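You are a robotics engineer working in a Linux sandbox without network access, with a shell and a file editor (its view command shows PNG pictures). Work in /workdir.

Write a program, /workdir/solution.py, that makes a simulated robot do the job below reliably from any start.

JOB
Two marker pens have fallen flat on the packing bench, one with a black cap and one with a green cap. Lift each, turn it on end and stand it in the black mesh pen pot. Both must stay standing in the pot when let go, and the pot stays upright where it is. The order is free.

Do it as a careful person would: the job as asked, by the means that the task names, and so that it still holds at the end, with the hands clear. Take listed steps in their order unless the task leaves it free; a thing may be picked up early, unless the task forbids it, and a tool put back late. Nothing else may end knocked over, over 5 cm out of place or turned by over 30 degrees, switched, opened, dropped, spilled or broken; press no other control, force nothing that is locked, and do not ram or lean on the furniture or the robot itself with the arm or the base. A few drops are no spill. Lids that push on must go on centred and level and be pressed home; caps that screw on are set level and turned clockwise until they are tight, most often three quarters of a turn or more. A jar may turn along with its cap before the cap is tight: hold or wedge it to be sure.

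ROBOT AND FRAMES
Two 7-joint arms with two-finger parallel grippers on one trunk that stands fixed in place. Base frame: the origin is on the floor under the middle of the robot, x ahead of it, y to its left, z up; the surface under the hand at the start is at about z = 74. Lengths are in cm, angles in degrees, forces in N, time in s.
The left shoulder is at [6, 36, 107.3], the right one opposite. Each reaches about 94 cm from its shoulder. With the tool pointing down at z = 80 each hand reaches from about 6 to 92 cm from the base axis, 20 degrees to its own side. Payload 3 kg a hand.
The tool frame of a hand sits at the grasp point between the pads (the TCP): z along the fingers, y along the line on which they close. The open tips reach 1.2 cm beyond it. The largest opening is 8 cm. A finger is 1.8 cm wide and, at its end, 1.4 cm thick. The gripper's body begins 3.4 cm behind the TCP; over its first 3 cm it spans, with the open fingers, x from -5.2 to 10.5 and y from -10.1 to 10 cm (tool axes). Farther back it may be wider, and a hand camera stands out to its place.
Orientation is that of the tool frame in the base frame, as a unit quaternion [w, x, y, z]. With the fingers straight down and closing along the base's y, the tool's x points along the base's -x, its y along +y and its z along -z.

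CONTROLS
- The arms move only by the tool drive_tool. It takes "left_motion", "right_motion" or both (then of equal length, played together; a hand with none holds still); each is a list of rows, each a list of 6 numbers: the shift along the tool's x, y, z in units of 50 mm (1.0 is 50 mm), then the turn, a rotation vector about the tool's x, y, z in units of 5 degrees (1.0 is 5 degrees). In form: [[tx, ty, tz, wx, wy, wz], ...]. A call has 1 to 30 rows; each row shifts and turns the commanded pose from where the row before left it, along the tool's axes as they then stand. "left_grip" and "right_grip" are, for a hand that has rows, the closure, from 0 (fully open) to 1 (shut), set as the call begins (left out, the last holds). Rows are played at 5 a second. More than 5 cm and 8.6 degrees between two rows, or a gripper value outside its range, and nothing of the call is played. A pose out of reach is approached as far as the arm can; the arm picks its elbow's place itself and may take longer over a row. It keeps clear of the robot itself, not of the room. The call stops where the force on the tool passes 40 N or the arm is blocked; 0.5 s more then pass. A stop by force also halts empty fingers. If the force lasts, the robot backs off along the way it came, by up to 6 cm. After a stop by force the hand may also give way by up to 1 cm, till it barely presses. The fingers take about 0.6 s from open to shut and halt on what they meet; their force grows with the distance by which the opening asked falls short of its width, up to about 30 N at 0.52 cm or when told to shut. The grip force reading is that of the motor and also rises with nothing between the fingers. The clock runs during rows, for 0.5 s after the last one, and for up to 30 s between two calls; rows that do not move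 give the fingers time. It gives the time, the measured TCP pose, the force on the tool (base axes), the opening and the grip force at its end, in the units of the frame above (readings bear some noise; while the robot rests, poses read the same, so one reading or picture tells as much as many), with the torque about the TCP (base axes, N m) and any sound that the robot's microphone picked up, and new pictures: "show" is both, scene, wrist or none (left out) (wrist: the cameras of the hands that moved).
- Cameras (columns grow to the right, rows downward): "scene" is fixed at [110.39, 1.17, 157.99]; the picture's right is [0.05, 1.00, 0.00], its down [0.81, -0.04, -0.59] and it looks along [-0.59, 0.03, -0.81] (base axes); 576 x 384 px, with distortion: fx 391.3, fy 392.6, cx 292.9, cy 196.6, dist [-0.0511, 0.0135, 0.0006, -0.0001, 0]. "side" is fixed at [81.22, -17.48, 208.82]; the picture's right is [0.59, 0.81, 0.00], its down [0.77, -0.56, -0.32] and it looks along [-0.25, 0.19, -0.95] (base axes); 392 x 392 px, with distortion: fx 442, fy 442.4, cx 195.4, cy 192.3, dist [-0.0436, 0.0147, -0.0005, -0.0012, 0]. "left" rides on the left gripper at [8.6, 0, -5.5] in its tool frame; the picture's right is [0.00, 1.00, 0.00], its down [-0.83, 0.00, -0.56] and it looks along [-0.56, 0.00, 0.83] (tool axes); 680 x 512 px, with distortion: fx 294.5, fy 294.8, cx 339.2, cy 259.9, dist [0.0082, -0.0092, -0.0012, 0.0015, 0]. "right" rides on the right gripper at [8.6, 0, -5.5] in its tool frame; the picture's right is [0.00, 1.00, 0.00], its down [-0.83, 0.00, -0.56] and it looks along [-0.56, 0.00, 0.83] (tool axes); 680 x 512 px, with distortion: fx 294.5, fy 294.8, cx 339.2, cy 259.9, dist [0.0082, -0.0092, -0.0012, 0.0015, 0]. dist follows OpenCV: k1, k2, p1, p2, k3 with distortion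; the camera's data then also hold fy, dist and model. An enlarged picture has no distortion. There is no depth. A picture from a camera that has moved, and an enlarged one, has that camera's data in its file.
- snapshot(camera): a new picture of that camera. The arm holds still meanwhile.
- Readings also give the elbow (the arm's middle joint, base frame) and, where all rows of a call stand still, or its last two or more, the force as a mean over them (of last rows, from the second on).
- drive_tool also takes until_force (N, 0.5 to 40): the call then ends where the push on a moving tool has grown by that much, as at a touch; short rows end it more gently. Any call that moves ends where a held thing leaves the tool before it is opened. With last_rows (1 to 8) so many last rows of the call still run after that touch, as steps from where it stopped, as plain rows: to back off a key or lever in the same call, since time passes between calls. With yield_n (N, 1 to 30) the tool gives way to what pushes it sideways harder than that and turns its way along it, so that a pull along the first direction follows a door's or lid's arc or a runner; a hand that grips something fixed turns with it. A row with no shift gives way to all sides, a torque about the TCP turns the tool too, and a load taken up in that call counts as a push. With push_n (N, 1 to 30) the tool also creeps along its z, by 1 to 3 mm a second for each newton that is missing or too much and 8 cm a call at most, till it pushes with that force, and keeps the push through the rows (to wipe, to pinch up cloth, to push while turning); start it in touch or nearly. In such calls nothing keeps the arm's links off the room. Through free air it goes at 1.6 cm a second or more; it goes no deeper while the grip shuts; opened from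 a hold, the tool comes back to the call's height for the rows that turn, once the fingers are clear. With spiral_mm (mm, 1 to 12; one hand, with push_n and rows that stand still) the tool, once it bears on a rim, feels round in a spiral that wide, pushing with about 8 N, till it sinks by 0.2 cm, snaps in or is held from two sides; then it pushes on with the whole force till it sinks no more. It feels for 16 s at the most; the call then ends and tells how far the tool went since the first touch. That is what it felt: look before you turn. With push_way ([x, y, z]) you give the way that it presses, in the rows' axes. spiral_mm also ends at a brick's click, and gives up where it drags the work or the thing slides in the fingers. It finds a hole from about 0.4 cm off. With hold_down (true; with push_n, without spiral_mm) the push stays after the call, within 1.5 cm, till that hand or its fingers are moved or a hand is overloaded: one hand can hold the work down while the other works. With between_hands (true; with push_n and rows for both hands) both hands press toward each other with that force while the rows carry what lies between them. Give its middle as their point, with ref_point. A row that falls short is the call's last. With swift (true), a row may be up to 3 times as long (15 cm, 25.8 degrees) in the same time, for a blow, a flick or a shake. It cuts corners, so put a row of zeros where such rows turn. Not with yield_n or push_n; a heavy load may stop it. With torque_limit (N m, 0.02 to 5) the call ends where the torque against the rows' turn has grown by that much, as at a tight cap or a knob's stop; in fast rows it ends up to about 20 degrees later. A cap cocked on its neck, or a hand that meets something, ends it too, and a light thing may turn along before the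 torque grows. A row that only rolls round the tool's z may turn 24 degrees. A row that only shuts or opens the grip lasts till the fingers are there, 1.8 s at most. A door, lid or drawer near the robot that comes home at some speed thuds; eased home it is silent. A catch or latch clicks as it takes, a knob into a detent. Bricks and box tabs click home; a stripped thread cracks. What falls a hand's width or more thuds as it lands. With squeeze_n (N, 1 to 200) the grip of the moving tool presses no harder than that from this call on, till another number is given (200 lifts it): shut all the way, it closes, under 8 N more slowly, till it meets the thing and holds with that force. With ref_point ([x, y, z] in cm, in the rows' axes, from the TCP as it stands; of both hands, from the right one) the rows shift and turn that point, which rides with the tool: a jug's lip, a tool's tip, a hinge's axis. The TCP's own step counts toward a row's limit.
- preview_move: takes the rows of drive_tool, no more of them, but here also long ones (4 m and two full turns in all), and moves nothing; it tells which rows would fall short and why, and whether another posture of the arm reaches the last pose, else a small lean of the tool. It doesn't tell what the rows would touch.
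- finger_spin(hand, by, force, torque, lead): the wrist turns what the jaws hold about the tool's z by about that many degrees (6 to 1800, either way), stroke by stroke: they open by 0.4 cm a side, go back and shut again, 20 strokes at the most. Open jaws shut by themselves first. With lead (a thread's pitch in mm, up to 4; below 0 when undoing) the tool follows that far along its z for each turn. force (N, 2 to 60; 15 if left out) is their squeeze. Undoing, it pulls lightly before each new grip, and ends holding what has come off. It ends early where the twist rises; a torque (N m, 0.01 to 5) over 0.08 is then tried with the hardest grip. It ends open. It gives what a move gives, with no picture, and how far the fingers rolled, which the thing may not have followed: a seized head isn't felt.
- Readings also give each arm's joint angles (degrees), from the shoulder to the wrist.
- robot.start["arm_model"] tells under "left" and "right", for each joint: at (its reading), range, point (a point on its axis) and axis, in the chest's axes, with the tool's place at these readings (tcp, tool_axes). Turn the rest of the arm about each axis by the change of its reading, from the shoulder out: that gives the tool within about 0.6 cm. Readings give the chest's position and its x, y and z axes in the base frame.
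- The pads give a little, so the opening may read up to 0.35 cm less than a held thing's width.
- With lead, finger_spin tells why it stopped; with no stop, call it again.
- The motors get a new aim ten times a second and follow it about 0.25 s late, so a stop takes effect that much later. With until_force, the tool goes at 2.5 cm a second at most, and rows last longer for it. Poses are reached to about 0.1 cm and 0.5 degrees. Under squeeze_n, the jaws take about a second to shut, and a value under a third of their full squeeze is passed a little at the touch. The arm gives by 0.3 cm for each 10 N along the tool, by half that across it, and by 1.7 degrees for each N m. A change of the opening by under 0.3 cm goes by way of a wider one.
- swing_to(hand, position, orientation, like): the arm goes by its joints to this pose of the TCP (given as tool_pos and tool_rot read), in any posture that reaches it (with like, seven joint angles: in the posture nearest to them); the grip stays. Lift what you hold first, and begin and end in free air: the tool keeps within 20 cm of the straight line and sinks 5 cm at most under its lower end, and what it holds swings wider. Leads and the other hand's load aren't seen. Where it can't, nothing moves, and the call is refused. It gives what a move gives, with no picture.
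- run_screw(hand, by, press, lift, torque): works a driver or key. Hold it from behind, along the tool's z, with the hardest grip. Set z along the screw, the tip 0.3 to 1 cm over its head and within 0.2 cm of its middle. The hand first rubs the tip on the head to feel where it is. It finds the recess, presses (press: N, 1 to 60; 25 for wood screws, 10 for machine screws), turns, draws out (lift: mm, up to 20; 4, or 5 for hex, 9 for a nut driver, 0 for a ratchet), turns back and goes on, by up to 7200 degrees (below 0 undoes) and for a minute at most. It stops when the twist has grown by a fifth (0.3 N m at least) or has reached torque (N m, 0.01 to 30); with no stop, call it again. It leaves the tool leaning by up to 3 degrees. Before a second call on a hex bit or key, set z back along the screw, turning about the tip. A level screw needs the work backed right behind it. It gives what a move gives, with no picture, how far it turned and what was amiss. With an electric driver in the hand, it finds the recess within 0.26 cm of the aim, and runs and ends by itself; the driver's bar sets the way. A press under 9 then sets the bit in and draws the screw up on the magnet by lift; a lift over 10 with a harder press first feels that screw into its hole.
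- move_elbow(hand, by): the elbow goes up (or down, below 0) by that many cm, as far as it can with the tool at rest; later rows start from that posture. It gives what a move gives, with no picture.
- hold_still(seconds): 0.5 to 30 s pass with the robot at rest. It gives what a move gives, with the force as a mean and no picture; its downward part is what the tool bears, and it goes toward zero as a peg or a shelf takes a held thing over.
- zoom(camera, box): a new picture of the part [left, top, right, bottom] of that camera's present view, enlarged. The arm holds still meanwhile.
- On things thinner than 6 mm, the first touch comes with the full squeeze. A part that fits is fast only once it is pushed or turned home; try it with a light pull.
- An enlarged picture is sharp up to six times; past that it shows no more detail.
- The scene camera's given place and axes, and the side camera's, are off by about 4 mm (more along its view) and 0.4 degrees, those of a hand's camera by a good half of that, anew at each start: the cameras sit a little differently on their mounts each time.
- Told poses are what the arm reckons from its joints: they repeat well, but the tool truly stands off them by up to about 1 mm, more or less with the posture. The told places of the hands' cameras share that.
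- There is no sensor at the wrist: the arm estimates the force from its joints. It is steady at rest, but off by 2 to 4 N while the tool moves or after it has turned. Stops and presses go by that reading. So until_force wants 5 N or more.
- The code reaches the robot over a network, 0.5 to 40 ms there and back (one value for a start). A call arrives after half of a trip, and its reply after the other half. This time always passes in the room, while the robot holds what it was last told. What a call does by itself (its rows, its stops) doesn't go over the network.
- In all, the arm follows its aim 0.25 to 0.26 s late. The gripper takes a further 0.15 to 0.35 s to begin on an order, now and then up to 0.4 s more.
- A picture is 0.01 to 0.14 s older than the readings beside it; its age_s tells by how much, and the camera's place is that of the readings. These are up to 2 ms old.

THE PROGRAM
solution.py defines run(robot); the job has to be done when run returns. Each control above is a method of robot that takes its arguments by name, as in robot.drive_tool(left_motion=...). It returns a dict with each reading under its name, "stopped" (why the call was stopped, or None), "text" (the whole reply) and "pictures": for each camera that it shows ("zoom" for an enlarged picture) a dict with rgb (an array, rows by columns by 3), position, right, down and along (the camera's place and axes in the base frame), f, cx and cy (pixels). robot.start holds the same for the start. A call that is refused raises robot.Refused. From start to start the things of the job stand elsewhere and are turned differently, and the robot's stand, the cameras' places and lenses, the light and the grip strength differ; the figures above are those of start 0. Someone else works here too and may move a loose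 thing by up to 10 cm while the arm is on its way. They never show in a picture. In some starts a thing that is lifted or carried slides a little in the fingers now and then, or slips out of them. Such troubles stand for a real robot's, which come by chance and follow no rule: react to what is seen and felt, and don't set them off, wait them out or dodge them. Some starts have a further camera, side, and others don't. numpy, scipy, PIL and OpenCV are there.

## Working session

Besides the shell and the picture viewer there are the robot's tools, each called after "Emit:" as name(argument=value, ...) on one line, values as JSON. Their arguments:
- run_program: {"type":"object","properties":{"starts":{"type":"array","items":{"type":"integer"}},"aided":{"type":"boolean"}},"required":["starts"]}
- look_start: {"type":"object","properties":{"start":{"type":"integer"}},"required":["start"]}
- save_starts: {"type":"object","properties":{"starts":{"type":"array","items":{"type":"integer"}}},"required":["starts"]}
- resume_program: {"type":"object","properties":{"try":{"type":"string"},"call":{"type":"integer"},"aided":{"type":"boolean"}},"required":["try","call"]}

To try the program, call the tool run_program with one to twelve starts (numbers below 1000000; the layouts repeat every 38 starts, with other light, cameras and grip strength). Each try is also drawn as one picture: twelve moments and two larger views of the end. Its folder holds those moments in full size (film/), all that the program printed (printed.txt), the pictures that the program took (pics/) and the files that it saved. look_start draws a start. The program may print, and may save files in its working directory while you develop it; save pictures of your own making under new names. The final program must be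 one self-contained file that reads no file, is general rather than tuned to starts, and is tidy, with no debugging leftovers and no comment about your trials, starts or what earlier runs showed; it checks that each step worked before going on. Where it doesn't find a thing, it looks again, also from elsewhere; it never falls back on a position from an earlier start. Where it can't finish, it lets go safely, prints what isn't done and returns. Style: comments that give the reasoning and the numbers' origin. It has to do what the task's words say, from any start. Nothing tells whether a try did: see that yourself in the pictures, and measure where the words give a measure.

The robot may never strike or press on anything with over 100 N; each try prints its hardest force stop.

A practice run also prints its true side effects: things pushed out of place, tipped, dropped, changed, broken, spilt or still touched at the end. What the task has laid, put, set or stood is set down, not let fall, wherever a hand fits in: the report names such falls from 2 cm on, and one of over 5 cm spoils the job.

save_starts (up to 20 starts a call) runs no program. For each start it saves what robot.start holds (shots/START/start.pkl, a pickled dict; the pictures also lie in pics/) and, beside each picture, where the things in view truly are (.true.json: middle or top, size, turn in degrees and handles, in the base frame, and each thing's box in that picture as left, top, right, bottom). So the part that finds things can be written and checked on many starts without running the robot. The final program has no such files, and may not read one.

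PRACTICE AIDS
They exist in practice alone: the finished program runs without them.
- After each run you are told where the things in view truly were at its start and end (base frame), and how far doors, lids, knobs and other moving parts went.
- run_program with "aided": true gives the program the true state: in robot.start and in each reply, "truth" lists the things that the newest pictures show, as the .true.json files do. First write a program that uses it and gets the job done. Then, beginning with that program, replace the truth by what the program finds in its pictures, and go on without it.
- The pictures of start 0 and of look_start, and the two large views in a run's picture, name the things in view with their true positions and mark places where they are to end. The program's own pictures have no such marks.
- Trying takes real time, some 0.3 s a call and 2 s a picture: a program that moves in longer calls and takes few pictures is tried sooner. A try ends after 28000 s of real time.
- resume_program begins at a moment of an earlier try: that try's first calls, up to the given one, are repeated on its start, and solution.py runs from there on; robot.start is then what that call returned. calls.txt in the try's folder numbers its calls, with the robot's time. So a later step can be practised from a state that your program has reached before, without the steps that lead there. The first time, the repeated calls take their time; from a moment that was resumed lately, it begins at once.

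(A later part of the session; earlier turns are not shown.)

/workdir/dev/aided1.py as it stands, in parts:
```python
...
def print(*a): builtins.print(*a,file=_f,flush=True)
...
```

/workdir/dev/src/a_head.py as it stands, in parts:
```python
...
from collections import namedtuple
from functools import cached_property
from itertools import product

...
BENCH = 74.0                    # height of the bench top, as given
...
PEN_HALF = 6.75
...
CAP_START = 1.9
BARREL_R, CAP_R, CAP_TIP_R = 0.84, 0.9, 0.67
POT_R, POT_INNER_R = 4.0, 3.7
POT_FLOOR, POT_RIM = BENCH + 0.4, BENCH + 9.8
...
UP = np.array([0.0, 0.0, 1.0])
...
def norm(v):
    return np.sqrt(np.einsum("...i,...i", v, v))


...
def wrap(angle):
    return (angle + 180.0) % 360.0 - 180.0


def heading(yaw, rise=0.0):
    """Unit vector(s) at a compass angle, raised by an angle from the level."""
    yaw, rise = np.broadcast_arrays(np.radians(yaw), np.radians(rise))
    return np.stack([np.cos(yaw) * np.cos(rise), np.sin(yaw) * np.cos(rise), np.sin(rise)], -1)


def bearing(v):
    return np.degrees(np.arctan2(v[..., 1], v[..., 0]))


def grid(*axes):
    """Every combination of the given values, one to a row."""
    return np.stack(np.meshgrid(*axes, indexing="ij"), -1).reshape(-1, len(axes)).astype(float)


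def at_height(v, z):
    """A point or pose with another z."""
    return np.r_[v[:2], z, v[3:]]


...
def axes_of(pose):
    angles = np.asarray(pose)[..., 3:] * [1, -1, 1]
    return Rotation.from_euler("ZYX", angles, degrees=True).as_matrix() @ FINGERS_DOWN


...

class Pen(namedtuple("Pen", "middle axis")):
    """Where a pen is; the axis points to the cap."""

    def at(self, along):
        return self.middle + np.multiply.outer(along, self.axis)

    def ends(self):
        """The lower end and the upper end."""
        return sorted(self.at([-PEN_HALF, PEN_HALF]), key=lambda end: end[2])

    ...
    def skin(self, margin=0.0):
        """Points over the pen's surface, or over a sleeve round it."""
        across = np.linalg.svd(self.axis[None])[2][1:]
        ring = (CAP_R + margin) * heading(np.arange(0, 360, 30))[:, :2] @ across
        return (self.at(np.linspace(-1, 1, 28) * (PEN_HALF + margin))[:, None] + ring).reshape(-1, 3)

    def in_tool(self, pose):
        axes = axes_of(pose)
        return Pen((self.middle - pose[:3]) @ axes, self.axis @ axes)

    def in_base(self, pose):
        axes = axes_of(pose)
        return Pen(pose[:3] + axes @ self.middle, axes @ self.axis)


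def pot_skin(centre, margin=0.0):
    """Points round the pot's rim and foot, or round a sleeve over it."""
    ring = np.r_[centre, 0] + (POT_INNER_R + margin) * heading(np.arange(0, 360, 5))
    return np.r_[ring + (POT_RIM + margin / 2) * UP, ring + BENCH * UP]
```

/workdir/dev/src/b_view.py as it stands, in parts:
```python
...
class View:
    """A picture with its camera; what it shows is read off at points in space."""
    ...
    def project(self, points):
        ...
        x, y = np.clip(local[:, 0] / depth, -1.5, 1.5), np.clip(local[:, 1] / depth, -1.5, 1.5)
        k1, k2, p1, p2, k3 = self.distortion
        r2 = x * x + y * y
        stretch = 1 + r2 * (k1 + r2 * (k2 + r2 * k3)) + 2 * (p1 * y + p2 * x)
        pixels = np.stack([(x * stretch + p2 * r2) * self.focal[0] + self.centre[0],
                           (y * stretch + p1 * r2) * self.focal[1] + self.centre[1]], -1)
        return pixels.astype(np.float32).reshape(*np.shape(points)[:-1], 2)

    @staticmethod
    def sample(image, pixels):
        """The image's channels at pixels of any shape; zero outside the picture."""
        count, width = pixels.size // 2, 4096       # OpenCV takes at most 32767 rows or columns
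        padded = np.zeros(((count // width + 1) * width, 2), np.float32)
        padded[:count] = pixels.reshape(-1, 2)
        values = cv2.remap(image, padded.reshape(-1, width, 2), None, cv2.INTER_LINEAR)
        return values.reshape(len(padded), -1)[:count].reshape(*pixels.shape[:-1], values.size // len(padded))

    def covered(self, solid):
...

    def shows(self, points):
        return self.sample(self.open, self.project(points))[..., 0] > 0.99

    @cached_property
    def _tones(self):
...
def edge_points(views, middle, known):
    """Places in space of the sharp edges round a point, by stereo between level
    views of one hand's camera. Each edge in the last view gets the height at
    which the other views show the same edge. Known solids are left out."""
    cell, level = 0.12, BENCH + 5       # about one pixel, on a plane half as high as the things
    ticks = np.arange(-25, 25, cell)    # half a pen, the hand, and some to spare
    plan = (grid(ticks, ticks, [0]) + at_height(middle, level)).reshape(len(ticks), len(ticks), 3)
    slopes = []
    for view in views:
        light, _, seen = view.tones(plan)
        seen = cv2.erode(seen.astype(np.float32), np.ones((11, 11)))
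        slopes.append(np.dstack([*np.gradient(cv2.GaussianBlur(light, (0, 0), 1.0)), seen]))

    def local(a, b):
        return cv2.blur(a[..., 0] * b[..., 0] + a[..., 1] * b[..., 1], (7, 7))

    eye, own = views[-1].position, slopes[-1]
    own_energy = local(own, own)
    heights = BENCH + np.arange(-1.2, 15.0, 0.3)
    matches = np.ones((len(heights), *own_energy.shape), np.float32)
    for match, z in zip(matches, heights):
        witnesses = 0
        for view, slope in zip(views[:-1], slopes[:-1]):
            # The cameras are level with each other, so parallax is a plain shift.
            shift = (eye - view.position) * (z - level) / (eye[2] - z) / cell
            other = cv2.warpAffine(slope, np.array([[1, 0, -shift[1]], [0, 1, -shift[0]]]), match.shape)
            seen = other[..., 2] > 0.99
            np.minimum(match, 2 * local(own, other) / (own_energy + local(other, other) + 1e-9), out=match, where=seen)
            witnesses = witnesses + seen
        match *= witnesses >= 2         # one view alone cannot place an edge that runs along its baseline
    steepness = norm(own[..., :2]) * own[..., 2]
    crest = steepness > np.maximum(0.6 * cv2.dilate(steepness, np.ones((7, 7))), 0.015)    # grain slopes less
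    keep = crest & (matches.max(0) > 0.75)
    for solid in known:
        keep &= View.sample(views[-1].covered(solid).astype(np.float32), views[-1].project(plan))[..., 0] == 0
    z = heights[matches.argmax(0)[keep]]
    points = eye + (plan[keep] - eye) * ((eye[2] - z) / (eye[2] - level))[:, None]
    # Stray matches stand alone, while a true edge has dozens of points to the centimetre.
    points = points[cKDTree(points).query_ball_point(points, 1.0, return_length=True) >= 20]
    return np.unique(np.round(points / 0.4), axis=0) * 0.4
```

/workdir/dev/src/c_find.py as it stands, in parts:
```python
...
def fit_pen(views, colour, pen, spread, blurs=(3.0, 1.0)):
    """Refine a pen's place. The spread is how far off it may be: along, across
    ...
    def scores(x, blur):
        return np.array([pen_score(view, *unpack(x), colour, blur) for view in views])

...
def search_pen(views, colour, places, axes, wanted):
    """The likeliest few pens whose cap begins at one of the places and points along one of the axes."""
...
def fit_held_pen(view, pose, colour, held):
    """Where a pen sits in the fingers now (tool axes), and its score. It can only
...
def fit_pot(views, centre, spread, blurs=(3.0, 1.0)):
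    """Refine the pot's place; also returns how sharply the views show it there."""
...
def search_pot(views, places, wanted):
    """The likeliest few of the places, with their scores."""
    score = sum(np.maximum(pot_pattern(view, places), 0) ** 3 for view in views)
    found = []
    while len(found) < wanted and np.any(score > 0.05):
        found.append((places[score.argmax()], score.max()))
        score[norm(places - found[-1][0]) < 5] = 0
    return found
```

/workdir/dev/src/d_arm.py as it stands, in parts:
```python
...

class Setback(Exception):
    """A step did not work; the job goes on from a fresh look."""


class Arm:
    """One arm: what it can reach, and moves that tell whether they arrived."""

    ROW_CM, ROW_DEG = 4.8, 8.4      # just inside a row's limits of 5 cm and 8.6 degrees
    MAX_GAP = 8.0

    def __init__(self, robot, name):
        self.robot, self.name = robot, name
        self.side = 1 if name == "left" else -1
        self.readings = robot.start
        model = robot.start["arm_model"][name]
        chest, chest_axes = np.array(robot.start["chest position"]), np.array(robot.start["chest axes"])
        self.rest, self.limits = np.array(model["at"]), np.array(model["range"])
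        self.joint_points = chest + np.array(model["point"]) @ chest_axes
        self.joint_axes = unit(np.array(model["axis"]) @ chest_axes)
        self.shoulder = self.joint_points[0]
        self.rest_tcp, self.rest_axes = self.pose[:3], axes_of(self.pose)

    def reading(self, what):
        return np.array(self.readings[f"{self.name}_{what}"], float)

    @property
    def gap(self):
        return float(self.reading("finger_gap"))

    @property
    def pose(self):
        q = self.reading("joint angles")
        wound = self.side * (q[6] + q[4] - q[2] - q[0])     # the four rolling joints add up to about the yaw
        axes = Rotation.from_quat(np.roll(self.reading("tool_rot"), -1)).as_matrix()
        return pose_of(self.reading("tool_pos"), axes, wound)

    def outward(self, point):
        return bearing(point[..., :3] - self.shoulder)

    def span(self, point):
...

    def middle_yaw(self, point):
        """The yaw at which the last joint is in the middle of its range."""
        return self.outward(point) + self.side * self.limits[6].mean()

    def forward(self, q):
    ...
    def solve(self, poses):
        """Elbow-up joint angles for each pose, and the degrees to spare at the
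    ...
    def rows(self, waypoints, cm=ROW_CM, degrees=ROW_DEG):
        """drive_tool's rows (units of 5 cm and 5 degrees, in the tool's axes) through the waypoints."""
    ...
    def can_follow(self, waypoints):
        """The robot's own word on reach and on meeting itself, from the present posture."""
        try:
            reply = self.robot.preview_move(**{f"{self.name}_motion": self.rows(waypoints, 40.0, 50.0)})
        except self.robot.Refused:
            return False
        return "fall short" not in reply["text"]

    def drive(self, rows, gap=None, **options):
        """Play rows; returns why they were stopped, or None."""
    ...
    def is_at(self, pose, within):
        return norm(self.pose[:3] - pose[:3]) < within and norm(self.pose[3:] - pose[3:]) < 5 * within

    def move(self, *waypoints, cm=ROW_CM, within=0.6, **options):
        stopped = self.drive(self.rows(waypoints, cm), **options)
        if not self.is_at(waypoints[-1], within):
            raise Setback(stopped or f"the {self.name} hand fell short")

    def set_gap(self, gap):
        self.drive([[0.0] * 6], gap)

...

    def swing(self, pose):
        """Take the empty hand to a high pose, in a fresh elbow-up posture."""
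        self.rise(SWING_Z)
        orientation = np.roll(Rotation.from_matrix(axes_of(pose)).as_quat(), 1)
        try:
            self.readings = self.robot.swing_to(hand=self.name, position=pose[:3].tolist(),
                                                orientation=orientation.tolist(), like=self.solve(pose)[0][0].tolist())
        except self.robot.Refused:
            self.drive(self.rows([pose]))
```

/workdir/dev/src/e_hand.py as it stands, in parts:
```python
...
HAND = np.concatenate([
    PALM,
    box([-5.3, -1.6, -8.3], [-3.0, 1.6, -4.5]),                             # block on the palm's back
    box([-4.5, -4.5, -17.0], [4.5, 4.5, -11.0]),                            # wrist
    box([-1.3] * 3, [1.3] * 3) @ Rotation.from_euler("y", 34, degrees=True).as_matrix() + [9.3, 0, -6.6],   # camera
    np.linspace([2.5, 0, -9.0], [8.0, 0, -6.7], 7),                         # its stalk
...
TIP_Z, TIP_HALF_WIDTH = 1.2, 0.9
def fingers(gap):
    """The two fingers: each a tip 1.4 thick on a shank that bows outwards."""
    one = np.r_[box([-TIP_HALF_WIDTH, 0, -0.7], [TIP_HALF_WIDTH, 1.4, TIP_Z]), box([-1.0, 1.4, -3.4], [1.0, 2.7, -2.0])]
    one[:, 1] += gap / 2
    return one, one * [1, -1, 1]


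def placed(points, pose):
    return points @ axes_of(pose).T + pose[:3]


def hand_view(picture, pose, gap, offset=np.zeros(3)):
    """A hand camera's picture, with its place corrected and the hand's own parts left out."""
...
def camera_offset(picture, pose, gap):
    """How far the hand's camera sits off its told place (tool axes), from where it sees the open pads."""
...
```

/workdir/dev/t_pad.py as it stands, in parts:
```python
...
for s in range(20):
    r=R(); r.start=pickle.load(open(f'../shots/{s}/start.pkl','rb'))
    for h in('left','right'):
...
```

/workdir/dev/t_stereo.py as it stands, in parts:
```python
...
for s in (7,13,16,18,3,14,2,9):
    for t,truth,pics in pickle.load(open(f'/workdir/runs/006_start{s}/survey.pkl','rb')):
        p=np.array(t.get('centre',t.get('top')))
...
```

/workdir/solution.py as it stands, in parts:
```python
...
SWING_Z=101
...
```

```bash
cd /workdir/dev; mv src/e_hand.py src/d_hand.py; mv src/d_arm.py src/e_arm.py; python - <<'E'
s=open('src/b_view.py').read()
s=s.replace('''            # The cameras are level with each other, so parallax is a plain shift.
            shift = (eye - view.position) * (z - level) / (eye[2] - z) / cell
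            other = cv2.warpAffine(slope, np.array([[1, 0, -shift[1]], [0, 1, -shift[0]]]), match.shape)
''','''            # Between level planes, parallax is a shift and a scale, which two cells fix.
            cells = (view.on_level(views[-1].on_level(plan[0, :2], z), level) - plan[0, 0]) / cell
            scale = cells[1, 1] - cells[0, 1]
            other = cv2.warpAffine(slope, np.array([[scale, 0, cells[0, 1]], [0, scale, cells[0, 0]]]), match.shape,
                                   flags=cv2.INTER_LINEAR | cv2.WARP_INVERSE_MAP)
''').replace("    eye, own = views[-1].position, slopes[-1]\n","    own = slopes[-1]\n").replace('''    z = heights[matches.argmax(0)[keep]]
    points = eye + (plan[keep] - eye) * ((eye[2] - z) / (eye[2] - level))[:, None]
''','''    points = views[-1].on_level(plan[keep], heights[matches.argmax(0)[keep]])
''').replace('''by stereo between level
    views of one hand's camera.''','''by stereo between
    views of one hand's camera.''').replace('''    @staticmethod
    def sample''','''    def on_level(self, points, z):
        """Where the lines of sight through the points reach a height."""
        rays = points - self.position
        return self.position + rays * ((z - self.position[2]) / rays[:, 2])[:, None]

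    @staticmethod
    def sample''').replace('''    def shows(self, points):
        return self.sample(self.open, self.project(points))[..., 0] > 0.99

''','')
open('src/b_view.py','w').write(s)

s=open('src/d_hand.py').read()
s=s.replace('''def placed(points, pose):
    return points @ axes_of(pose).T + pose[:3]


''','')
open('src/d_hand.py','w').write(s)
s=open('src/a_head.py').read()
s=s.replace('''class Pen(''','''def placed(points, poses):
    """Points in tool axes, put into the base frame at one pose or at each of many."""
    return points @ axes_of(poses).mT + poses[..., None, :3]


class Pen(''').replace('''    """A point or pose with another z."""
    return np.r_[v[:2], z, v[3:]]''','''    """Points or poses with another z."""
    return np.concatenate([v[..., :2], z + 0 * v[..., :1], v[..., 3:]], -1)


def shifted(pose, by):
    return pose + np.r_[by, 0, 0, 0]''')
open('src/a_head.py','w').write(s)

s=open('src/e_arm.py').read()
s=s.replace('''    MAX_GAP = 8.0
''','''    MAX_GAP = 8.0
    STILL = [[0.0] * 6]
''').replace('''class Setback''','''SWING_Z = BENCH + 24        # a swing may sink by 5 cm and must still clear the pens in the pot


class Setback''')
s=s.replace('''axes_of(self.pose)

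    def reading''','''axes_of(self.pose)
        self.camera_offset = camera_offset(robot.start["pictures"][name], self.pose, self.gap)

    def reading''')
s=s.replace('''    def middle_yaw(self, point):
        """The yaw at which the last joint is in the middle of its range."""
        return self.outward(point) + self.side * self.limits[6].mean()
''','''    def wound(self, poses):
        """The poses with the yaws that keep the last joint nearest to the middle of its range."""
        middle = self.outward(poses) + self.side * self.limits[6].mean()
        return np.c_[poses[:, :3], middle + wrap(poses[:, 3] - middle), poses[:, 4:]]

    def view(self, reply):
        return hand_view(reply["pictures"][self.name], self.pose, self.gap, self.camera_offset)

    def look(self):
        return self.view(self.robot.snapshot(camera=self.name))
''').replace("return bearing(point[..., :3] - self.shoulder)","return bearing(point[..., :2] - self.shoulder[:2])")
s=s.replace('''    @staticmethod
    def between''','''    def strain(self, poses):
        """A cost for each pose that grows as a joint nears its stop; infinite out of reach."""
        spare = self.solve(poses)[1]
        return np.where(spare < 2, np.inf, np.maximum(15 - spare, 0) / 10)

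    @staticmethod
    def between''')
s=s.replace('''    def move(self, *waypoints, cm=ROW_CM, within=0.6, **options):
        stopped = self.drive(self.rows(waypoints, cm), **options)
''','''    def move(self, *waypoints, cm=ROW_CM, within=0.6, **options):
        """Go through the waypoints; a last still row lets the arm settle for a picture."""
        stopped = self.drive(self.rows(waypoints, cm) + self.STILL, **options)
''').replace("self.drive([[0.0] * 6], gap)","self.drive(self.STILL, gap)")
s=s.replace('''    def swing(self, pose):
        """Take the empty hand to a high pose, in a fresh elbow-up posture."""
        self.rise(SWING_Z)
''','''    def swing(self, pose):
        """Take the empty hand to a high pose, in a fresh elbow-up posture."""
        self.rise(SWING_Z)
''').rstrip()+'''

    def park(self):
        """Up and back beside the shoulder, out of the other arm's way."""
        pose = np.r_[self.shoulder[:2] + [34, 12 * self.side], BENCH + 30, 0, 0, 0]
        if not self.is_at(pose, 2.0):
            self.swing(pose)


'''
open('src/e_arm.py','w').write(s)
E
cat > src/f_plan.py <<'E'
# ------------------------------------------------------------------ planning

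AMPLE_ROOM = 1.5        # several times the error of what the hand's camera measures
LET_GO_GAP = 3.0        # frees a pen with its clip, yet keeps the fingers narrower than the pot


class Site:
    """The obstacles on the bench. The hand comes from above, so all that is
    under a point of one counts as solid."""

    def __init__(self, tops):
        columns = (tops[:, None] - np.arange(0, 16, 0.4)[:, None] * UP).reshape(-1, 3)
        self.tree = cKDTree(columns[columns[:, 2] > BENCH])

    def room(self, points, poses):
        """How far points in tool axes keep from all obstacles, at each of the poses."""
        limit = AMPLE_ROOM + CAP_R
        return np.minimum(self.tree.query(placed(points, poses), distance_upper_bound=limit)[0].min(-1), limit)


def crowding(room):
    """A cost that grows as the room shrinks; infinite where things would touch."""
    return np.where(room < 0.25, np.inf, 3 * np.maximum(AMPLE_ROOM - room, 0) ** 2)


def grip_poses(middle, way, along, tilt):
    """Poses for gripping pens some way along from their middles, the hand
    tilted on in that same direction. The fingertips stop 0.2 cm short of the
    pen's underside."""
    yaw, rise = bearing(way), np.degrees(np.arcsin(way[:, 2]))
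    tips = TIP_Z * np.cos(np.radians(tilt)) + TIP_HALF_WIDTH * np.abs(np.sin(np.radians(tilt)))
    position = middle + (along * way.T + (tips + 0.2 - CAP_R) * heading(yaw, rise + 90).T).T
    return np.c_[position, yaw, rise - tilt, 0 * yaw]


# Gripped this far from its middle, a pen reaches the pot's floor with the
# fingertips just over the rim. More tilt would bring the block on the palm's
# back down to the bench; less would hang the camera lower beside the pot.
END_GRIP, END_TILT = 4.3, 42.0


def pose_in_pot(arm, held, pot, site, pot_is_empty):
    """The best pose for setting the held pen on the pot's floor, or None."""
    foot = max(held.ends(), key=norm)
    down = foot - held.middle
    upright = np.degrees(np.arctan2(down[0], down[2]))      # the pitch that stands the pen on end
    spots = grid(np.linspace(-2, 2, 7), np.linspace(-2, 2, 7), [0.3, 1.2])      # ahead, aside, over the floor
    spots = spots[norm(spots[:, :2]) < 2.5]
    # The first pen leans on the far rim, which leaves the near half to the second.
    best_ahead, best_lean = (0.7, 7) if pot_is_empty else (-2, -2)
    shaft, tips = held.at(np.linspace(-PEN_HALF, PEN_HALF, 14)), np.concatenate(fingers(LET_GO_GAP))
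    poses, costs = [], []
    for turn, lean in product((0, 25, -25, 50, -50), (-2, 2, 7)):
        yaw = arm.outward(pot) + turn
        angles = np.array([0, 0, 0, yaw, upright - lean, 0])
        feet = np.r_[pot, POT_FLOOR] + spots @ [heading(yaw), heading(yaw + 90), UP]
        trials = angles + np.c_[feet - axes_of(angles) @ foot, 0 * feet]
        # The fingers come down on the rim from above, where heights are known far better than places.
        room = np.minimum(site.room(shaft, trials) - CAP_R, 3 * site.room(tips[tips[:, 2] > 0], trials) - 0.3)
        cost = crowding(np.minimum(room, 0.8)) + 0.2 * norm(spots - [best_ahead, 0, 0]) + spots[:, 2]
        poses.append(trials[cost.argmin()])
        costs.append(cost.min() + abs(turn) / 100 + abs(lean - best_lean) / 30)
    poses = np.array(poses)
    costs += crowding(site.room(HAND, poses)) + arm.strain(poses) + arm.strain(at_height(poses, SWING_Z + 2))
    return poses[costs.argmin()] if np.isfinite(costs.min()) else None


def resting_places(arms, pot, site):
    """Ways to lay a pen in front of the robot, where both arms reach, each with
    the cost of taking it on to the pot with one of the given arms."""
    x, y, yaw = grid(RELAY[0] + np.arange(-4, 5, 4), RELAY[1] + np.arange(-12, 13, 6), np.arange(0, 360, 30)).T
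    middle, way = np.c_[x, y, 0 * x + BENCH + CAP_R], heading(yaw)
    cost = np.full(len(x), np.inf)
    for end in (1, -1):
        poses = grip_poses(middle, end * way, END_GRIP, END_TILT)
        # A pen may roll as it is let go, so it wants a wide berth.
        berth = Pen(middle[0], way[0]).in_tool(poses[0]).skin(2.5)[::5]
        crowd = crowding(site.room(np.r_[HAND, berth], poses))
        for arm in arms:
            wound = arm.wound(poses)
            cost = np.minimum(cost, crowd + 2 * arm.strain(wound) + np.abs(wound[:, 3] - arm.outward(pot)) / 200)
    return middle, way, cost


RELAY = np.array([59.0, 0.0])       # some 65 cm from either shoulder: both hands reach it at any tilt

# How to move a pen: with which arm, the pose and opening for the grip, the pen
# in tool axes once gripped, and the pose in which to let go, in the pot or not.
Plan = namedtuple("Plan", "arm grip gap held goal into_pot")


def plan_move(arms, pen, pot, site, pot_is_empty, failed_grips):
    """The best way to take a pen to the pot, or else to a better place; None if there is none."""
    # With a skew the jaws come down aslant over the pen and turn it as they
    # shut: a way to a pen that lies alongside something or far off.
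    options = grid([1, -1], [END_GRIP, 5.2, 2.4, 0, -2.4, -4.3], [END_TILT, 33, 16, 0, -16], [0, 22, -22, 45, -45])
    options = options[(options[:, 1] > 2) | (options[:, 2] < END_TILT)]     # else the palm's block is on the pen
    end, along, tilt, skew = options.T
    square = grip_poses(pen.middle, end[:, None] * pen.axis, along, tilt)
    poses = square + skew[:, None] * [0, 0, 0, 1, 0, 0]
    gap = 1.0 + 2 * (CAP_R + TIP_HALF_WIDTH * np.abs(np.sin(np.radians(skew)))) / np.cos(np.radians(skew))
    finger_room = np.array([site.room(np.concatenate(fingers(g)), pose) for g, pose in zip(gap, poses)])
    turned_room = np.array([site.room(pen.in_tool(a).at(np.linspace(-PEN_HALF, PEN_HALF, 14)), b) - CAP_R
                            for a, b in zip(square, poses)])
    room = np.min([finger_room, site.room(HAND, poses), np.where(skew == 0, AMPLE_ROOM, turned_room)], 0)
    room[placed(HAND, poses)[..., 2].min(1) < pen.ends()[0][2] - 0.3] = 0       # on what the pen lies on
    awkward = crowding(room) + np.abs(skew) / 12

    choices = []
    for arm in arms:
        wound = arm.wound(poses)
        cost = awkward + np.maximum(arm.strain(wound), arm.strain(at_height(wound, SWING_Z)))
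        for failed_arm, failed in failed_grips:
            cost += 2.5 * (failed_arm is arm) * (norm((wound - failed) / [2, 2, 2, 20, 20, 20]) < 1)
        direct = np.abs(wound[:, 3] - arm.outward(pot)) / 200 + (along - END_GRIP) / 2 + (END_TILT - tilt) / 20
        direct[(along < END_GRIP) | (tilt < 30)] = np.inf
        relay = 3 + np.abs(along) / 10 + np.abs(tilt) / 100
        for into_pot, total in ((True, cost + direct), (False, cost + relay)):
            choices += [(total[i], i, arm, wound[i], into_pot) for i in np.flatnonzero(np.isfinite(total))]

    @cache
    def pot_goal(arm, along, tilt):
        sample = Pen(np.zeros(3), heading(0.0))
        held = sample.in_tool(grip_poses(sample.middle, sample.axis[None], along, tilt)[0])
        return pose_in_pot(arm, held, pot, site, pot_is_empty)

    @cache
    def rests():
        return resting_places([arm for arm in arms if pot_goal(arm, END_GRIP, END_TILT) is not None], pot, site)

    def rest_goal(arm, along, tilt, grip):
        middle, way, cost = rests()
        goals = arm.wound(grip_poses(middle, way, along, tilt))
        cost = cost + crowding(site.room(HAND, goals)) + arm.strain(goals)
        cost += np.abs(goals[:, 3] - grip[3]) / 200 + norm(goals[:, :3] - grip[:3]) / 120
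        return goals[cost.argmin()] if np.isfinite(cost.min()) else None

    for _, i, arm, grip, into_pot in sorted(choices, key=lambda choice: choice[0])[:40]:
        goal = pot_goal(arm, along[i], tilt[i]) if into_pot else rest_goal(arm, along[i], tilt[i], grip)
        if goal is not None:
            # The jaws take half of the room that is left beside them.
            return Plan(arm, grip, gap[i] + min(finger_room[i], AMPLE_ROOM), pen.in_tool(square[i]), goal, into_pot)
    return None


def carry_path(start, goal, held, pot):
    """Poses that carry a pen from one pose to above another: low, so that a
    dropped pen stays near, but over the bench's things, and by the pot high
    enough for the pen to hang clear of one that stands there."""
    steps = np.array([start, *Arm.between(start, goal, cm=4.0)])
    bulk = np.concatenate([HAND, *fingers(2 * CAP_R), held.skin()])
    hang = steps[:, 2] - placed(bulk, steps)[..., 2].min(1)
    length = max(norm(end) for end in held.ends())
    outside = np.maximum(norm(steps[:, :2] - pot) - POT_R - length, 0)
    over_pot = POT_FLOOR + 2 * PEN_HALF + 1.5 + length - 0.8 * outside
    steps[:, 2] = np.max([steps[:, 2], BENCH + 10 + hang, over_pot], 0)
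    return list(steps)


E
cat > src/g_job.py <<'E'
# ------------------------------------------------------------------- the job

TOUCH_N = 8.0           # twice the error of the force reading
LYING = heading(np.arange(0, 360, 7.5))
SURE_PEN, SURE_POT = 0.72, 0.27


def directions(step, least_rise):
    """Directions about a step apart that point up or down by at least some angle."""
    count = int(41253 / step ** 2)      # square degrees in a sphere, spread by the golden angle
    rise = np.degrees(np.arcsin(np.linspace(-1, 1, count)))
    return heading(137.508 * np.arange(count), rise)[np.abs(rise) >= least_rise]


def stands_in(pen, pot):
    """Whether a pen's foot is on the pot's floor and its top over the rim."""
    foot, top = pen.ends()
    return norm(foot[:2] - pot) < POT_INNER_R and foot[2] < POT_FLOOR + 2 and top[2] > POT_RIM


class Job:
    def __init__(self, robot):
        self.robot = robot
        self.arms = [Arm(robot, "left"), Arm(robot, "right")]
        self.fixed_cameras = [name for name in robot.start["pictures"] if name not in ("left", "right")]
        self.pot = None                     # the pot's centre, as last surveyed
        self.pens = {}                      # the pens by colour, as last surveyed
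        self.edges = np.empty((0, 3))       # raised edges of everything else
        self.surveyed = []                  # the middles of all surveys
        self.failed_grips = []
        views = [View(robot.start["pictures"][name]) for name in self.fixed_cameras]
        views += [arm.view(robot.start) for arm in self.arms]
        self.leads = {thing: self.spot(views, thing)[:1] for thing in ("pot", *COLOURS)}

    # Looking

    @staticmethod
    def spot(views, thing):
        """Places anywhere in reach that are worth a close look for the pot or a pen."""
        places = grid(np.arange(32, 106, 0.6), np.arange(-80, 80, 0.6))
        if thing == "pot":
            return search_pot(views, places, 2)
        pens = search_pen(views, thing, at_height(places, BENCH + CAP_R), LYING, 3)
        fits = sorted((fit_pen(views, thing, pen, [0.6, 0.6, 0, 4, 0]) for pen in pens), key=lambda fit: -fit[1])
        return [pen.middle[:2] for pen, score in fits[:2] if score > 0.6]

    def overviews(self):
        """Sets of pictures from the fixed cameras and from a hand held high, each time elsewhere."""
        for y in (15, -15, 50, -50):
            arm = self.take_arm(np.array([50, y]))
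            arm.swing(np.array([50, y, BENCH + 34, 0, 0, 0]))
            yield [arm.look()] + [View(self.robot.snapshot(camera=name)["pictures"][name])
                                  for name in self.fixed_cameras]

    def take_arm(self, place):
        """The arm nearer to a place, with the other one parked."""
        arm, other = sorted(self.arms, key=lambda arm: arm.span(place))
        other.park()
        return arm

    def views_round(self, place):
        """Four pictures of a place from a hand's camera, the middle one last."""
        arm = self.take_arm(place)
        yaw, span = arm.outward(place), arm.span(place)
        back = span - np.clip(span - 4, 38, 70)     # a little short of the place, within easy reach
        views = []
        for ahead, aside in ((-6, 0), (2, -8), (2, 8), (0, 0)):
            position = np.r_[place, BENCH + 27] + (ahead - back) * heading(yaw) + aside * heading(yaw + 90)
            # The place is to show 24 degrees off the tool's axis, well clear of the fingers.
            pose = np.r_[position, yaw, np.degrees(np.arctan2(back + 8.6, 33)) - 24, 0]
            if not views:
                arm.swing(pose)
                arm.set_gap(Arm.MAX_GAP)
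            else:
                arm.drive(arm.rows([pose]) + 2 * Arm.STILL)
            views.append(arm.look())
        return views

    def see_pen(self, views, place, colour, anyhow):
        """The pen of a colour near a place, or None: flat on the bench or
        standing in the pot, or failing that, if asked, lying anyhow on anything."""
        ticks, across_pot = np.arange(-16, 16, 0.6), np.arange(-4.5, 4.6, 0.5)
        searches = [(grid(ticks, ticks, [CAP_R]) + np.r_[place, BENCH], LYING)]
        if self.pot is not None and norm(self.pot - place) < 16:
            heights = np.add.outer([PEN_HALF - CAP_START, PEN_HALF + CAP_START], [-0.5, 0]).ravel()
            searches.append((grid(across_pot, across_pot, heights) + np.r_[self.pot, POT_FLOOR], directions(5, 52)))
        best, best_score = None, SURE_PEN
        for stage in (searches, [(grid(ticks, ticks, np.arange(1, 11.2, 0.7)) + np.r_[place, BENCH], directions(9, 0))]):
            for places, axes in stage:
                for rough in search_pen(views, colour, places, axes, 2):
                    pen, score = fit_pen(views, colour, rough, [0.4, 0.4, 0.4, 3, 3])
                    if score > best_score:
                        best, best_score = pen, score
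            if best or not anyhow:
                break
        if best and best.ends()[1][2] < BENCH + CAP_R + 0.8:
            # The bench's height is known better than the pictures tell it.
            middle = views[-1].on_level(best.middle[None], BENCH + CAP_R)[0]
            best = Pen(middle, heading(bearing(best.axis)))
        return best

    def survey(self, place, wanted=None):
        """Look closely round a place, and bring what is known of it up to date."""
        views = self.views_round(place)
        ticks = np.arange(-14, 14, 0.5)
        if wanted == "pot":
            self.pot = None
        for rough in search_pot(views, grid(ticks, ticks) + place, 1):
            centre, score = fit_pot(views, rough, 0.5)
            if score > SURE_POT:
                self.pot = centre
                self.leads["pot"] = [centre]
        for colour in COLOURS:
            pen = self.see_pen(views, place, colour, anyhow=colour == wanted)
            if pen:
                self.pens[colour] = pen
                self.leads[colour] = [pen.middle[:2]]
            elif colour == wanted or colour in self.pens and norm(self.pens[colour].middle[:2] - place) < 8:
                self.pens.pop(colour, None)
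        known = [pen.skin(0.7) for pen in self.pens.values()] + ([] if self.pot is None else [pot_skin(self.pot, 1.2)])
        edges = edge_points(views, place, [solid for solid in known if norm(solid[0, :2] - place) < 40])
        # Soft shadows come out up to 2 cm high.
        self.edges = np.r_[self.edges[norm(self.edges[:, :2] - place) > 14], edges[edges[:, 2] > BENCH + 2.1]]
        self.surveyed.append(place)

    def find(self, thing):
        """Survey the pot or a pen: where it was last seen, else wherever other pictures suggest."""
        looked_at = []
        for place in chain(self.leads[thing], (place for views in self.overviews() for place in self.spot(views, thing))):
            if sum(norm(place - earlier) < 4 for earlier in looked_at) > 1:
                continue
            looked_at.append(place)
            for _ in range(3):
                self.survey(place, thing)
                if self.pot is None if thing == "pot" else thing not in self.pens:
                    break
                if norm(self.leads[thing][0] - place) < 8:
                    return
                place = self.leads[thing][0]        # too far off for its surroundings to be mapped
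        self.leads[thing] = []
        raise Impasse("it is nowhere to be seen")

    def standing(self):
        return [colour for colour, pen in self.pens.items() if self.pot is not None and stands_in(pen, self.pot)]

    def site_for(self, colour):
        """All that is in the way of moving a pen; what the pen lies on is not."""
        edges = self.edges[(self.edges[:, 2] > self.pens[colour].ends()[0][2])
                           | (norm(self.edges - self.pens[colour].middle) > 10)]
        others = [pen.skin() for other, pen in self.pens.items() if other != colour]
        return Site(np.concatenate([edges, pot_skin(self.pot), at_height(pot_skin(self.pot, 0.3), POT_RIM), *others]))

    # Handling

    def pick_up(self, plan, colour):
        """Come down on the pen in stages, looking at each whether it is still there, and grip it."""
        arm, grip, pen = plan.arm, plan.grip, self.pens[colour]
        for height in (7.0, 2.5, 0.0):      # over the bench's things; over the pen; round it
            try:
                if height == 7.0:
                    arm.move(shifted(grip, height * UP), gap=plan.gap)
                else:
                    arm.move(at_height(grip, arm.pose[2]), shifted(grip, height * UP), cm=1.0, within=0.45,
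                             until_force=TOUCH_N)
            except Setback:
                self.failed_grips.append((arm, plan.grip))
                raise
            pen, score = fit_pen([arm.look()], colour, pen, [0.4, 0.4, 0, 3, 0], (6.0, 2.0))
            if score < 0.6 or norm(pen.at([-5, 5]) - self.pens[colour].at([-5, 5])).max() > 1.2:
                raise Setback("the pen is no longer where it was")
            turn = wrap(bearing(pen.axis) - bearing(self.pens[colour].axis)) * (abs(pen.axis[2]) < 0.5)
            along = (plan.grip[:3] - self.pens[colour].middle) @ self.pens[colour].axis
            grip = plan.grip + np.r_[pen.at(along) - self.pens[colour].at(along), turn, 0, 0]
        arm.set_gap(0.0)
        if not arm.holds:
            self.failed_grips.append((arm, plan.grip))
            raise Setback("the fingers missed the pen")

    def carry(self, arm, goal, held):
        arm.move(*carry_path(arm.pose, goal, held, self.pot), within=1.5)
        if not arm.holds:
            raise Setback("the pen slipped out")

    def lay_down(self, arm, goal, held):
        self.carry(arm, goal, held)
        arm.drive(arm.rows([goal], cm=1.0), until_force=TOUCH_N)
        arm.set_gap(LET_GO_GAP)

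    def look_pose(self, plan):
        """Short of the pot and to one side, where the hand's camera sees it whole beside the pen."""
        yaw = plan.goal[3]
        side = np.copysign(1, (plan.grip - plan.goal)[:3] @ heading(yaw + 90))
        return np.r_[plan.goal[:3] - 7 * heading(yaw) + 7 * side * heading(yaw + 90), yaw, 33, 0]

    def stand_up(self, plan, colour, site):
        """Turn the held pen on end and set it on the pot's floor."""
        arm = plan.arm
        self.carry(arm, self.look_pose(plan), plan.held)
        view = arm.look()
        held, score = fit_held_pen(view, arm.pose, colour, plan.held)
        if score < 0.6:
            raise Setback("the pen is not to be seen in the fingers")
        pot, score = fit_pot([view], self.pot, 0.5, (5.0, 1.5))
        if score < SURE_POT or norm(pot - self.pot) > 1.2:
            self.pot_is_fresh = False
            raise Setback("the pot is no longer where it was")
        goal = pose_in_pot(arm, held, self.pot, site, not self.standing())
        if goal is None:
            raise Setback("the pen has slid too far in the fingers")
        goal = shifted(goal, np.r_[pot - self.pot, 0])
        # The pen can slide by 3.5 cm at most before it drops, so it is felt down from there.
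        arm.move(at_height(goal, goal[2] + 2 * PEN_HALF + 1), *np.linspace(shifted(goal, 12.5 * UP), shifted(goal, 3.5 * UP), 6))
        arm.drive(arm.rows([goal], cm=1.0), until_force=TOUCH_N)
        arm.set_gap(LET_GO_GAP)
        arm.drive(arm.rows([shifted(arm.pose, 4 * UP - 3 * heading(goal[3]))], cm=1.5))

    def recover(self, plan, colour):
        """After a setback: put the pen back if it is still held, and note where to look for it."""
        arm = plan.arm
        arm.drive(4 * Arm.STILL)        # time for the fingers to shut if they are empty
        if arm.holds:
            with suppress(Setback):
                self.lay_down(arm, plan.grip, plan.held)
        if arm.holds:
            arm.drive(arm.rows([at_height(arm.pose, plan.grip[2])], cm=1.0), until_force=TOUCH_N)
            arm.set_gap(LET_GO_GAP)

    def move_pen(self, colour):
        """One go at getting a pen into the pot, or nearer to that."""
        site = self.site_for(colour)
        plan = plan_move(self.arms, self.pens[colour], self.pot, site, not self.standing(), self.failed_grips)
        if plan is None:
            raise Impasse("no hand can get at it or take it to the pot")
        if not plan.into_pot and all(norm(place - RELAY) > 6 for place in self.surveyed):
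            return self.survey(RELAY)
        arm = plan.arm
        for other in self.arms:
            if other is not arm:
                other.park()
        arm.swing(at_height(plan.grip, SWING_Z))
        if not arm.can_follow([plan.grip, at_height(plan.grip, SWING_Z - 10), at_height(plan.goal, SWING_Z), plan.goal]):
            self.failed_grips.append((arm, plan.grip))
            raise Setback("the arm cannot follow the way")
        try:
            self.pick_up(plan, colour)
            del self.pens[colour]
            if plan.into_pot:
                self.stand_up(plan, colour, site)
            else:
                self.lay_down(arm, plan.goal, plan.held)
        except Setback:
            self.recover(plan, colour)
            raise
        finally:
            self.leads[colour] = [plan.held.in_base(arm.pose).middle[:2]]

    def do(self):
        """Work until both pens are seen standing in the pot; returns what kept any from it."""
        impasses = {colour: [] for colour in COLOURS}
        self.pot_is_fresh = False
        for _ in range(40):
            to_do = [colour for colour in COLOURS if colour not in self.standing() and len(impasses[colour]) < 3]
            if not to_do:
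                break
            # A pen that is out of the question for now may be easier once the other is gone.
            colour = min(to_do, key=lambda colour: len(impasses[colour]))
            try:
                if not self.pot_is_fresh:
                    self.find("pot")
                    self.pot_is_fresh = True
                self.find(colour)
                if colour not in self.standing():
                    self.move_pen(colour)
            except Impasse as impasse:
                impasses[colour].append(str(impasse))
            except Setback as setback:
                print(f"Starting again on the {colour} pen: {setback}")
        return {colour: (impasses[colour] or ["too many goes failed"])[-1]
                for colour in COLOURS if colour not in self.standing()}


def run(robot):
    job = Job(robot)
    undone = job.do()
    for arm in job.arms:
        arm.park()
    for colour, reason in undone.items():
        print(f"Not done: the {colour} pen does not stand in the pot; {reason}.")
    if not undone:
        print("Both pens stand in the pot.")
E
python - <<'E'
s=open('/workdir/dev/src/a_head.py').read()
s=s.replace("from functools import cached_property\nfrom itertools import product","from contextlib import suppress\nfrom functools import cache, cached_property\nfrom itertools import chain, product")
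open('/workdir/dev/src/a_head.py','w').write(s)
s=open('/workdir/dev/src/e_arm.py').read()
s=s.replace('''class Arm:''','''class Impasse(Exception):
    """There is no step to take for now."""


class Arm:''').replace('''    @property
    def pose(self):''','''    @property
    def holds(self):
        """Whether the fingers press on something as thick as a pen, with or without its clip."""
        return 1.0 < self.gap < 2.6 and self.reading("gripper_force") > 5

    @property
    def pose(self):''')
open('/workdir/dev/src/e_arm.py','w').write(s)
s=open('/workdir/dev/src/c_find.py').read()
s=s.replace('''"""The likeliest few of the places, with their scores."""''','''"""The likeliest few of the places."""''').replace("found.append((places[score.argmax()], score.max()))","found.append(places[score.argmax()])").replace("found[-1][0]) < 5","found[-1]) < 5")
open('/workdir/dev/src/c_find.py','w').write(s)
E
cat > t_plan.py <<'E'
from lib import *
class R: pass
for s in (7,13,16,18,3,14,2,9):
    r=R(); r.start=pickle.load(open(f'../shots/{s}/start.pkl','rb')); t0=time.time(); J=Job(r); print(s,'init',round(time.time()-t0,1))
    S=pickle.load(open(f'/workdir/runs/006_start{s}/survey.pkl','rb'))
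    for k,w in((1,'pot'),(0,'black'),(2,'green')):
        t,truth,pics=S[k]; p=np.array(t.get('centre',t.get('top')))[:2]; arm=min(J.arms,key=lambda a:a.span(p))
        J.views_round=lambda place:[hand_view(*x,arm.camera_offset) for x in pics]
        t0=time.time(); J.survey(p,w); o=f'  {w} {time.time()-t0:.1f}s pot {J.pot} {list(J.pens)} '
        if w!='pot':
            t0=time.time(); P=plan_move(J.arms,J.pens[w],J.pot,J.site_for(w),True,[])
            o+=f'{J.pens[w].middle[:2]-p} plan {time.time()-t0:.1f}s '+(f'{P.arm.name} {P.grip} {P.gap:.1f} {P.into_pot} {P.goal}' if P else 'NONE')
        print(o)
E
python t_plan.py
```

```text
7 init 3.1
  pot 3.9s pot [78.27 24.95] [] 
  black 1.4s pot [78.27 24.95] ['black'] [0.12 0.06] plan 0.4s left [ 60.58  38.47  75.69 -18.84 -42.     0.  ] 4.3 True [79.48 24.77 85.76 -8.68 41.    0.  ]
  green 2.0s pot [78.27 24.95] ['black', 'green'] [-0.27  0.1 ] plan 0.9s right [  85.95  -18.39   75.7  -112.69  -33.      0.  ] 4.3 False [ 59.    2.4  75.7 -90.  -33.   -0. ]
13 init 2.3
  pot 2.9s pot [ 86.7  -19.17] [] 
  black 1.4s pot [ 86.7  -19.17] ['black'] [-0.18  0.03] plan 0.6s right [ 65.67   4.78  75.69 195.52 -42.     0.  ] 4.3 True [ 87.9  -18.92  85.76  11.78  41.     0.  ]
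  green 2.6s pot [ 86.7  -19.17] ['black', 'green'] [-0.18 -0.04] plan 0.5s right [  56.25  -60.65   75.69 -107.1   -42.      0.  ] 4.3 True [ 87.9  -18.92  85.76  11.78  41.     0.  ]
16 init 3.4
  pot 6.3s pot [76.47 23.75] ['black'] 
  black 1.5s pot [76.47 23.75] ['black'] [ 0.19 -0.2 ] plan 0.4s left [  65.43   37.3    75.69 -139.47  -42.      0.  ] 4.3 True [77.68 23.54 85.76 -9.86 41.    0.  ]
  green 1.5s pot [76.47 23.75] ['black', 'green'] [ 0.05 -0.11] plan 0.8s right [ 78.66 -19.36  75.69 154.11 -42.     0.  ] 5.2 True [76.05 23.4  86.62 40.29 50.    0.  ]
18 init 2.3
  pot 3.8s pot [ 75.   -15.27] ['green'] 
  black 1.5s pot [ 75.   -15.27] ['green', 'black'] [-0.15  0.01] plan 0.5s left [  63.91   19.73   75.69 -112.33  -42.      0.  ] 4.3 True [ 75.98 -16.    85.76 -36.61  41.     0.  ]
  green 2.4s pot [ 74.92 -15.31] ['green', 'black'] [0.02 0.15] plan 0.7s left [  60.47  -27.67   75.69 -189.11  -42.      0.  ] 4.3 True [ 75.9  -16.04  85.76 -36.66  41.     0.  ]
3 init 2.8
  pot 2.9s pot [ 82.19 -30.22] ['black'] 
  black 2.6s pot [ 82.08 -30.19] ['black'] [ 0.18 -0.1 ] plan 0.5s right [ 71.93 -13.63  75.69  97.35 -42.     0.  ] 4.3 True [ 83.3  -30.09  85.76   4.38  41.     0.  ]
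  green 1.9s pot [ 82.08 -30.19] ['black', 'green'] [ 0.17 -0.24] plan 0.5s right [  51.95  -46.5    75.69 -134.54  -42.      0.  ] 4.3 True [ 83.3  -30.09  85.76   4.38  41.     0.  ]
14 init 2.6
  pot 3.4s pot [ 84.23 -21.52] ['green'] 
  black 1.4s pot [ 84.23 -21.52] ['green', 'black'] [-0.18 -0.13] plan 0.5s right [ 41.37  19.6   75.69 -75.82 -42.     0.  ] 4.3 True [ 85.44 -21.3   85.76  10.49  41.     0.  ]
  green 3.4s pot [ 84.22 -21.57] ['green', 'black'] [ 0.19 -0.27] plan 0.7s right [ 65.67 -21.23  75.7  204.14 -33.     0.  ] 4.3 True [ 85.42 -21.34  85.76  10.46  50.     0.  ]
2 init 2.4
  pot 3.1s pot [86.54 -9.08] [] 
  black 1.3s pot [86.54 -9.08] ['black'] [-0.11  0.02] plan 0.5s left [  71.49   33.77   75.69 -140.31  -42.      0.  ] 4.3 True [ 86.09  -8.83  85.72 -29.24  50.     0.  ]
  green 1.8s pot [86.54 -9.08] ['black', 'green'] [-0.11 -0.1 ] plan 0.5s right [ 55.    -8.49  75.69 -17.4  -42.     0.  ] 4.3 True [87.7  -8.69 85.76 18.49 41.    0.  ]
9 init 2.6
  pot 3.1s pot [85.55  6.79] [] 
  black 1.3s pot [85.55  6.79] ['black'] [ 0.03 -0.04] plan 0.5s right [ 42.71   9.12  75.69 155.79 -42.     0.  ] 4.3 True [85.77  6.91 85.77 28.27 46.    0.  ]
  green 1.8s pot [85.55  6.79] ['black', 'green'] [0.02 0.32] plan 0.7s left [  48.34  -24.05   75.69 -175.02  -42.      0.  ] 4.3 True [ 86.7    6.36  85.76 -20.16  41.     0.  ]
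```

```bash
cd /workdir; cat > dev/debug.py <<'E'


# ======================================================== development logging
import pickle, time, sys, traceback
np.set_printoptions(precision=2, suppress=True, linewidth=250)
_L = []; _REC = []; _S = dict(t=0, truth=None, depth=0, looks=[])
def _log(*a): _L.append(f"{_S['t']:6.1f} " + "  " * _S['depth'] + " ".join(str(x) for x in a))
def _fmt(x):
    if isinstance(x, Pen): return f"Pen({x.middle} yaw{bearing(x.axis):.0f} rise{np.degrees(np.arcsin(np.clip(x.axis[2],-1,1))):.0f})"
    if isinstance(x, Plan): return f"Plan({x.arm.name} {x.grip} gap{x.gap:.1f} pot={x.into_pot} {x.goal})"
    if isinstance(x, Arm): return x.name
    if isinstance(x, (tuple, list)): return "(" + ", ".join(filter(None, (_fmt(y) for y in x[-3:]))) + ")"
    if isinstance(x, (float, np.floating)): return f"{x:.2f}"
    if isinstance(x, np.ndarray): return str(x) if x.size < 8 else ""
    return str(x) if isinstance(x, (str, int, bool, type(None))) else ""
def _truth():
    return " ".join(f"{t['name'][:3]}{t['centre']}y{t['yaw']:.0f}t{t['tilt']}" for t in _S['truth'] or [] if t['name'] in ('marker pen', 'pen pot'))
def _trace(owner, name, args=True, enter=False, only_from=None, after=None):
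    f = owner[name] if isinstance(owner, dict) else getattr(owner, name)
    def g(*a, **k):
        if only_from and sys._getframe(1).f_code.co_name not in only_from: return f(*a, **k)
        head = name + " " + (" ".join(filter(None, (_fmt(x) for x in a))) if args else "")
        if enter: _log(">", head)
        _S['depth'] += 1; t0 = time.process_time()
        try: r = f(*a, **k)
        except Exception as e:
            _S['depth'] -= 1; _log("!", name, repr(e)[:110]); raise
        _S['depth'] -= 1
        if not enter or after: _log(name if enter else head, "->", _fmt(r), f"[{time.process_time()-t0:.1f}s]", after(*a) if after else "")
        return r
    owner.__setitem__(name, g) if isinstance(owner, dict) else setattr(owner, name, g)
class _Robot:
    def __init__(s, r): s._r = r; s.start = r.start; s.Refused = r.Refused
    def __getattr__(s, n):
        def g(**k):
            try: r = getattr(s._r, n)(**k)
            except s.Refused as e: _log("REFUSED", n, str(e)[:200]); raise
            _S['t'] = r.get('time_s', _S['t'])
            if r.get('pictures'): _S['truth'] = r.get('truth')
            h = k.get('hand') or ('left' if 'left_motion' in k else 'right')
            if n in ('drive_tool', 'swing_to'):
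                _log("  .", n[:5], h[0], len(k.get(h + '_motion', [])), r[h + '_tool_pos'], 'q', [round(x) for x in r[h + '_joint angles']], 'gap', r[h + '_finger_gap'], r[h + '_gripper_force'], 'F', r[h + '_force'], r['stopped'] or '', r.get('heard') or '')
            if n == 'preview_move' and 'fall short' in r['text']: _log("  . preview", r['text'][:400])
            return r
        return g
_look = Arm.look
def _look2(self):
    v = _look(self); _S['looks'].append(dict(hand=self.name, pose=self.pose, gap=self.gap, off=self.camera_offset, truth=_S['truth'], by=sys._getframe(1).f_code.co_name))
    v.index = len(_S['looks']) - 1
    if _S['looks'][-1]['by'] != 'views_round': _log("  look", v.index, _truth())
    return v
Arm.look = _look2
def _after_survey(j, place, wanted=None):
    _REC.append(dict(last=len(_S['looks']), place=place, wanted=wanted, pot=j.pot, pens={c: tuple(p) for c, p in j.pens.items()}, edges=j.edges, truth=_S['truth']))
    return f"#{len(_REC)-1} pot {j.pot} " + " ".join(c + _fmt(p) for c, p in j.pens.items()) + f" standing {j.standing()} || " + _truth()
_G = globals()
_trace(Job, 'survey', enter=True, after=_after_survey)
for _n in ('pick_up', 'stand_up', 'lay_down', 'recover'): _trace(Job, _n, args=False, enter=True)
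_trace(Job, 'find', enter=True); _trace(Job, 'move_pen', enter=True)
_trace(_G, 'plan_move', args=False); _trace(_G, 'fit_held_pen', args=False)
_trace(_G, 'fit_pen', args=False, only_from=('see_pen', 'pick_up'), after=lambda v, c, *a: c)
_trace(_G, 'fit_pot', args=False); _trace(_G, 'pose_in_pot', args=False, only_from=('stand_up',))
_run = run
def run(robot):
    try: _run(_Robot(robot))
    except Exception: _log(traceback.format_exc()); raise
    finally:
        open('log.txt', 'w').write("\n".join(_L) + "\n"); pickle.dump(dict(looks=_S['looks'], surveys=_REC), open('rec.pkl', 'wb'))
E
cat > dev/mk.sh <<'E'
cd /workdir; cat dev/src/*.py dev/debug.py "$@" > solution.py; python -c "import solution"
E
sh dev/mk.sh
```

```text
(no output)
```

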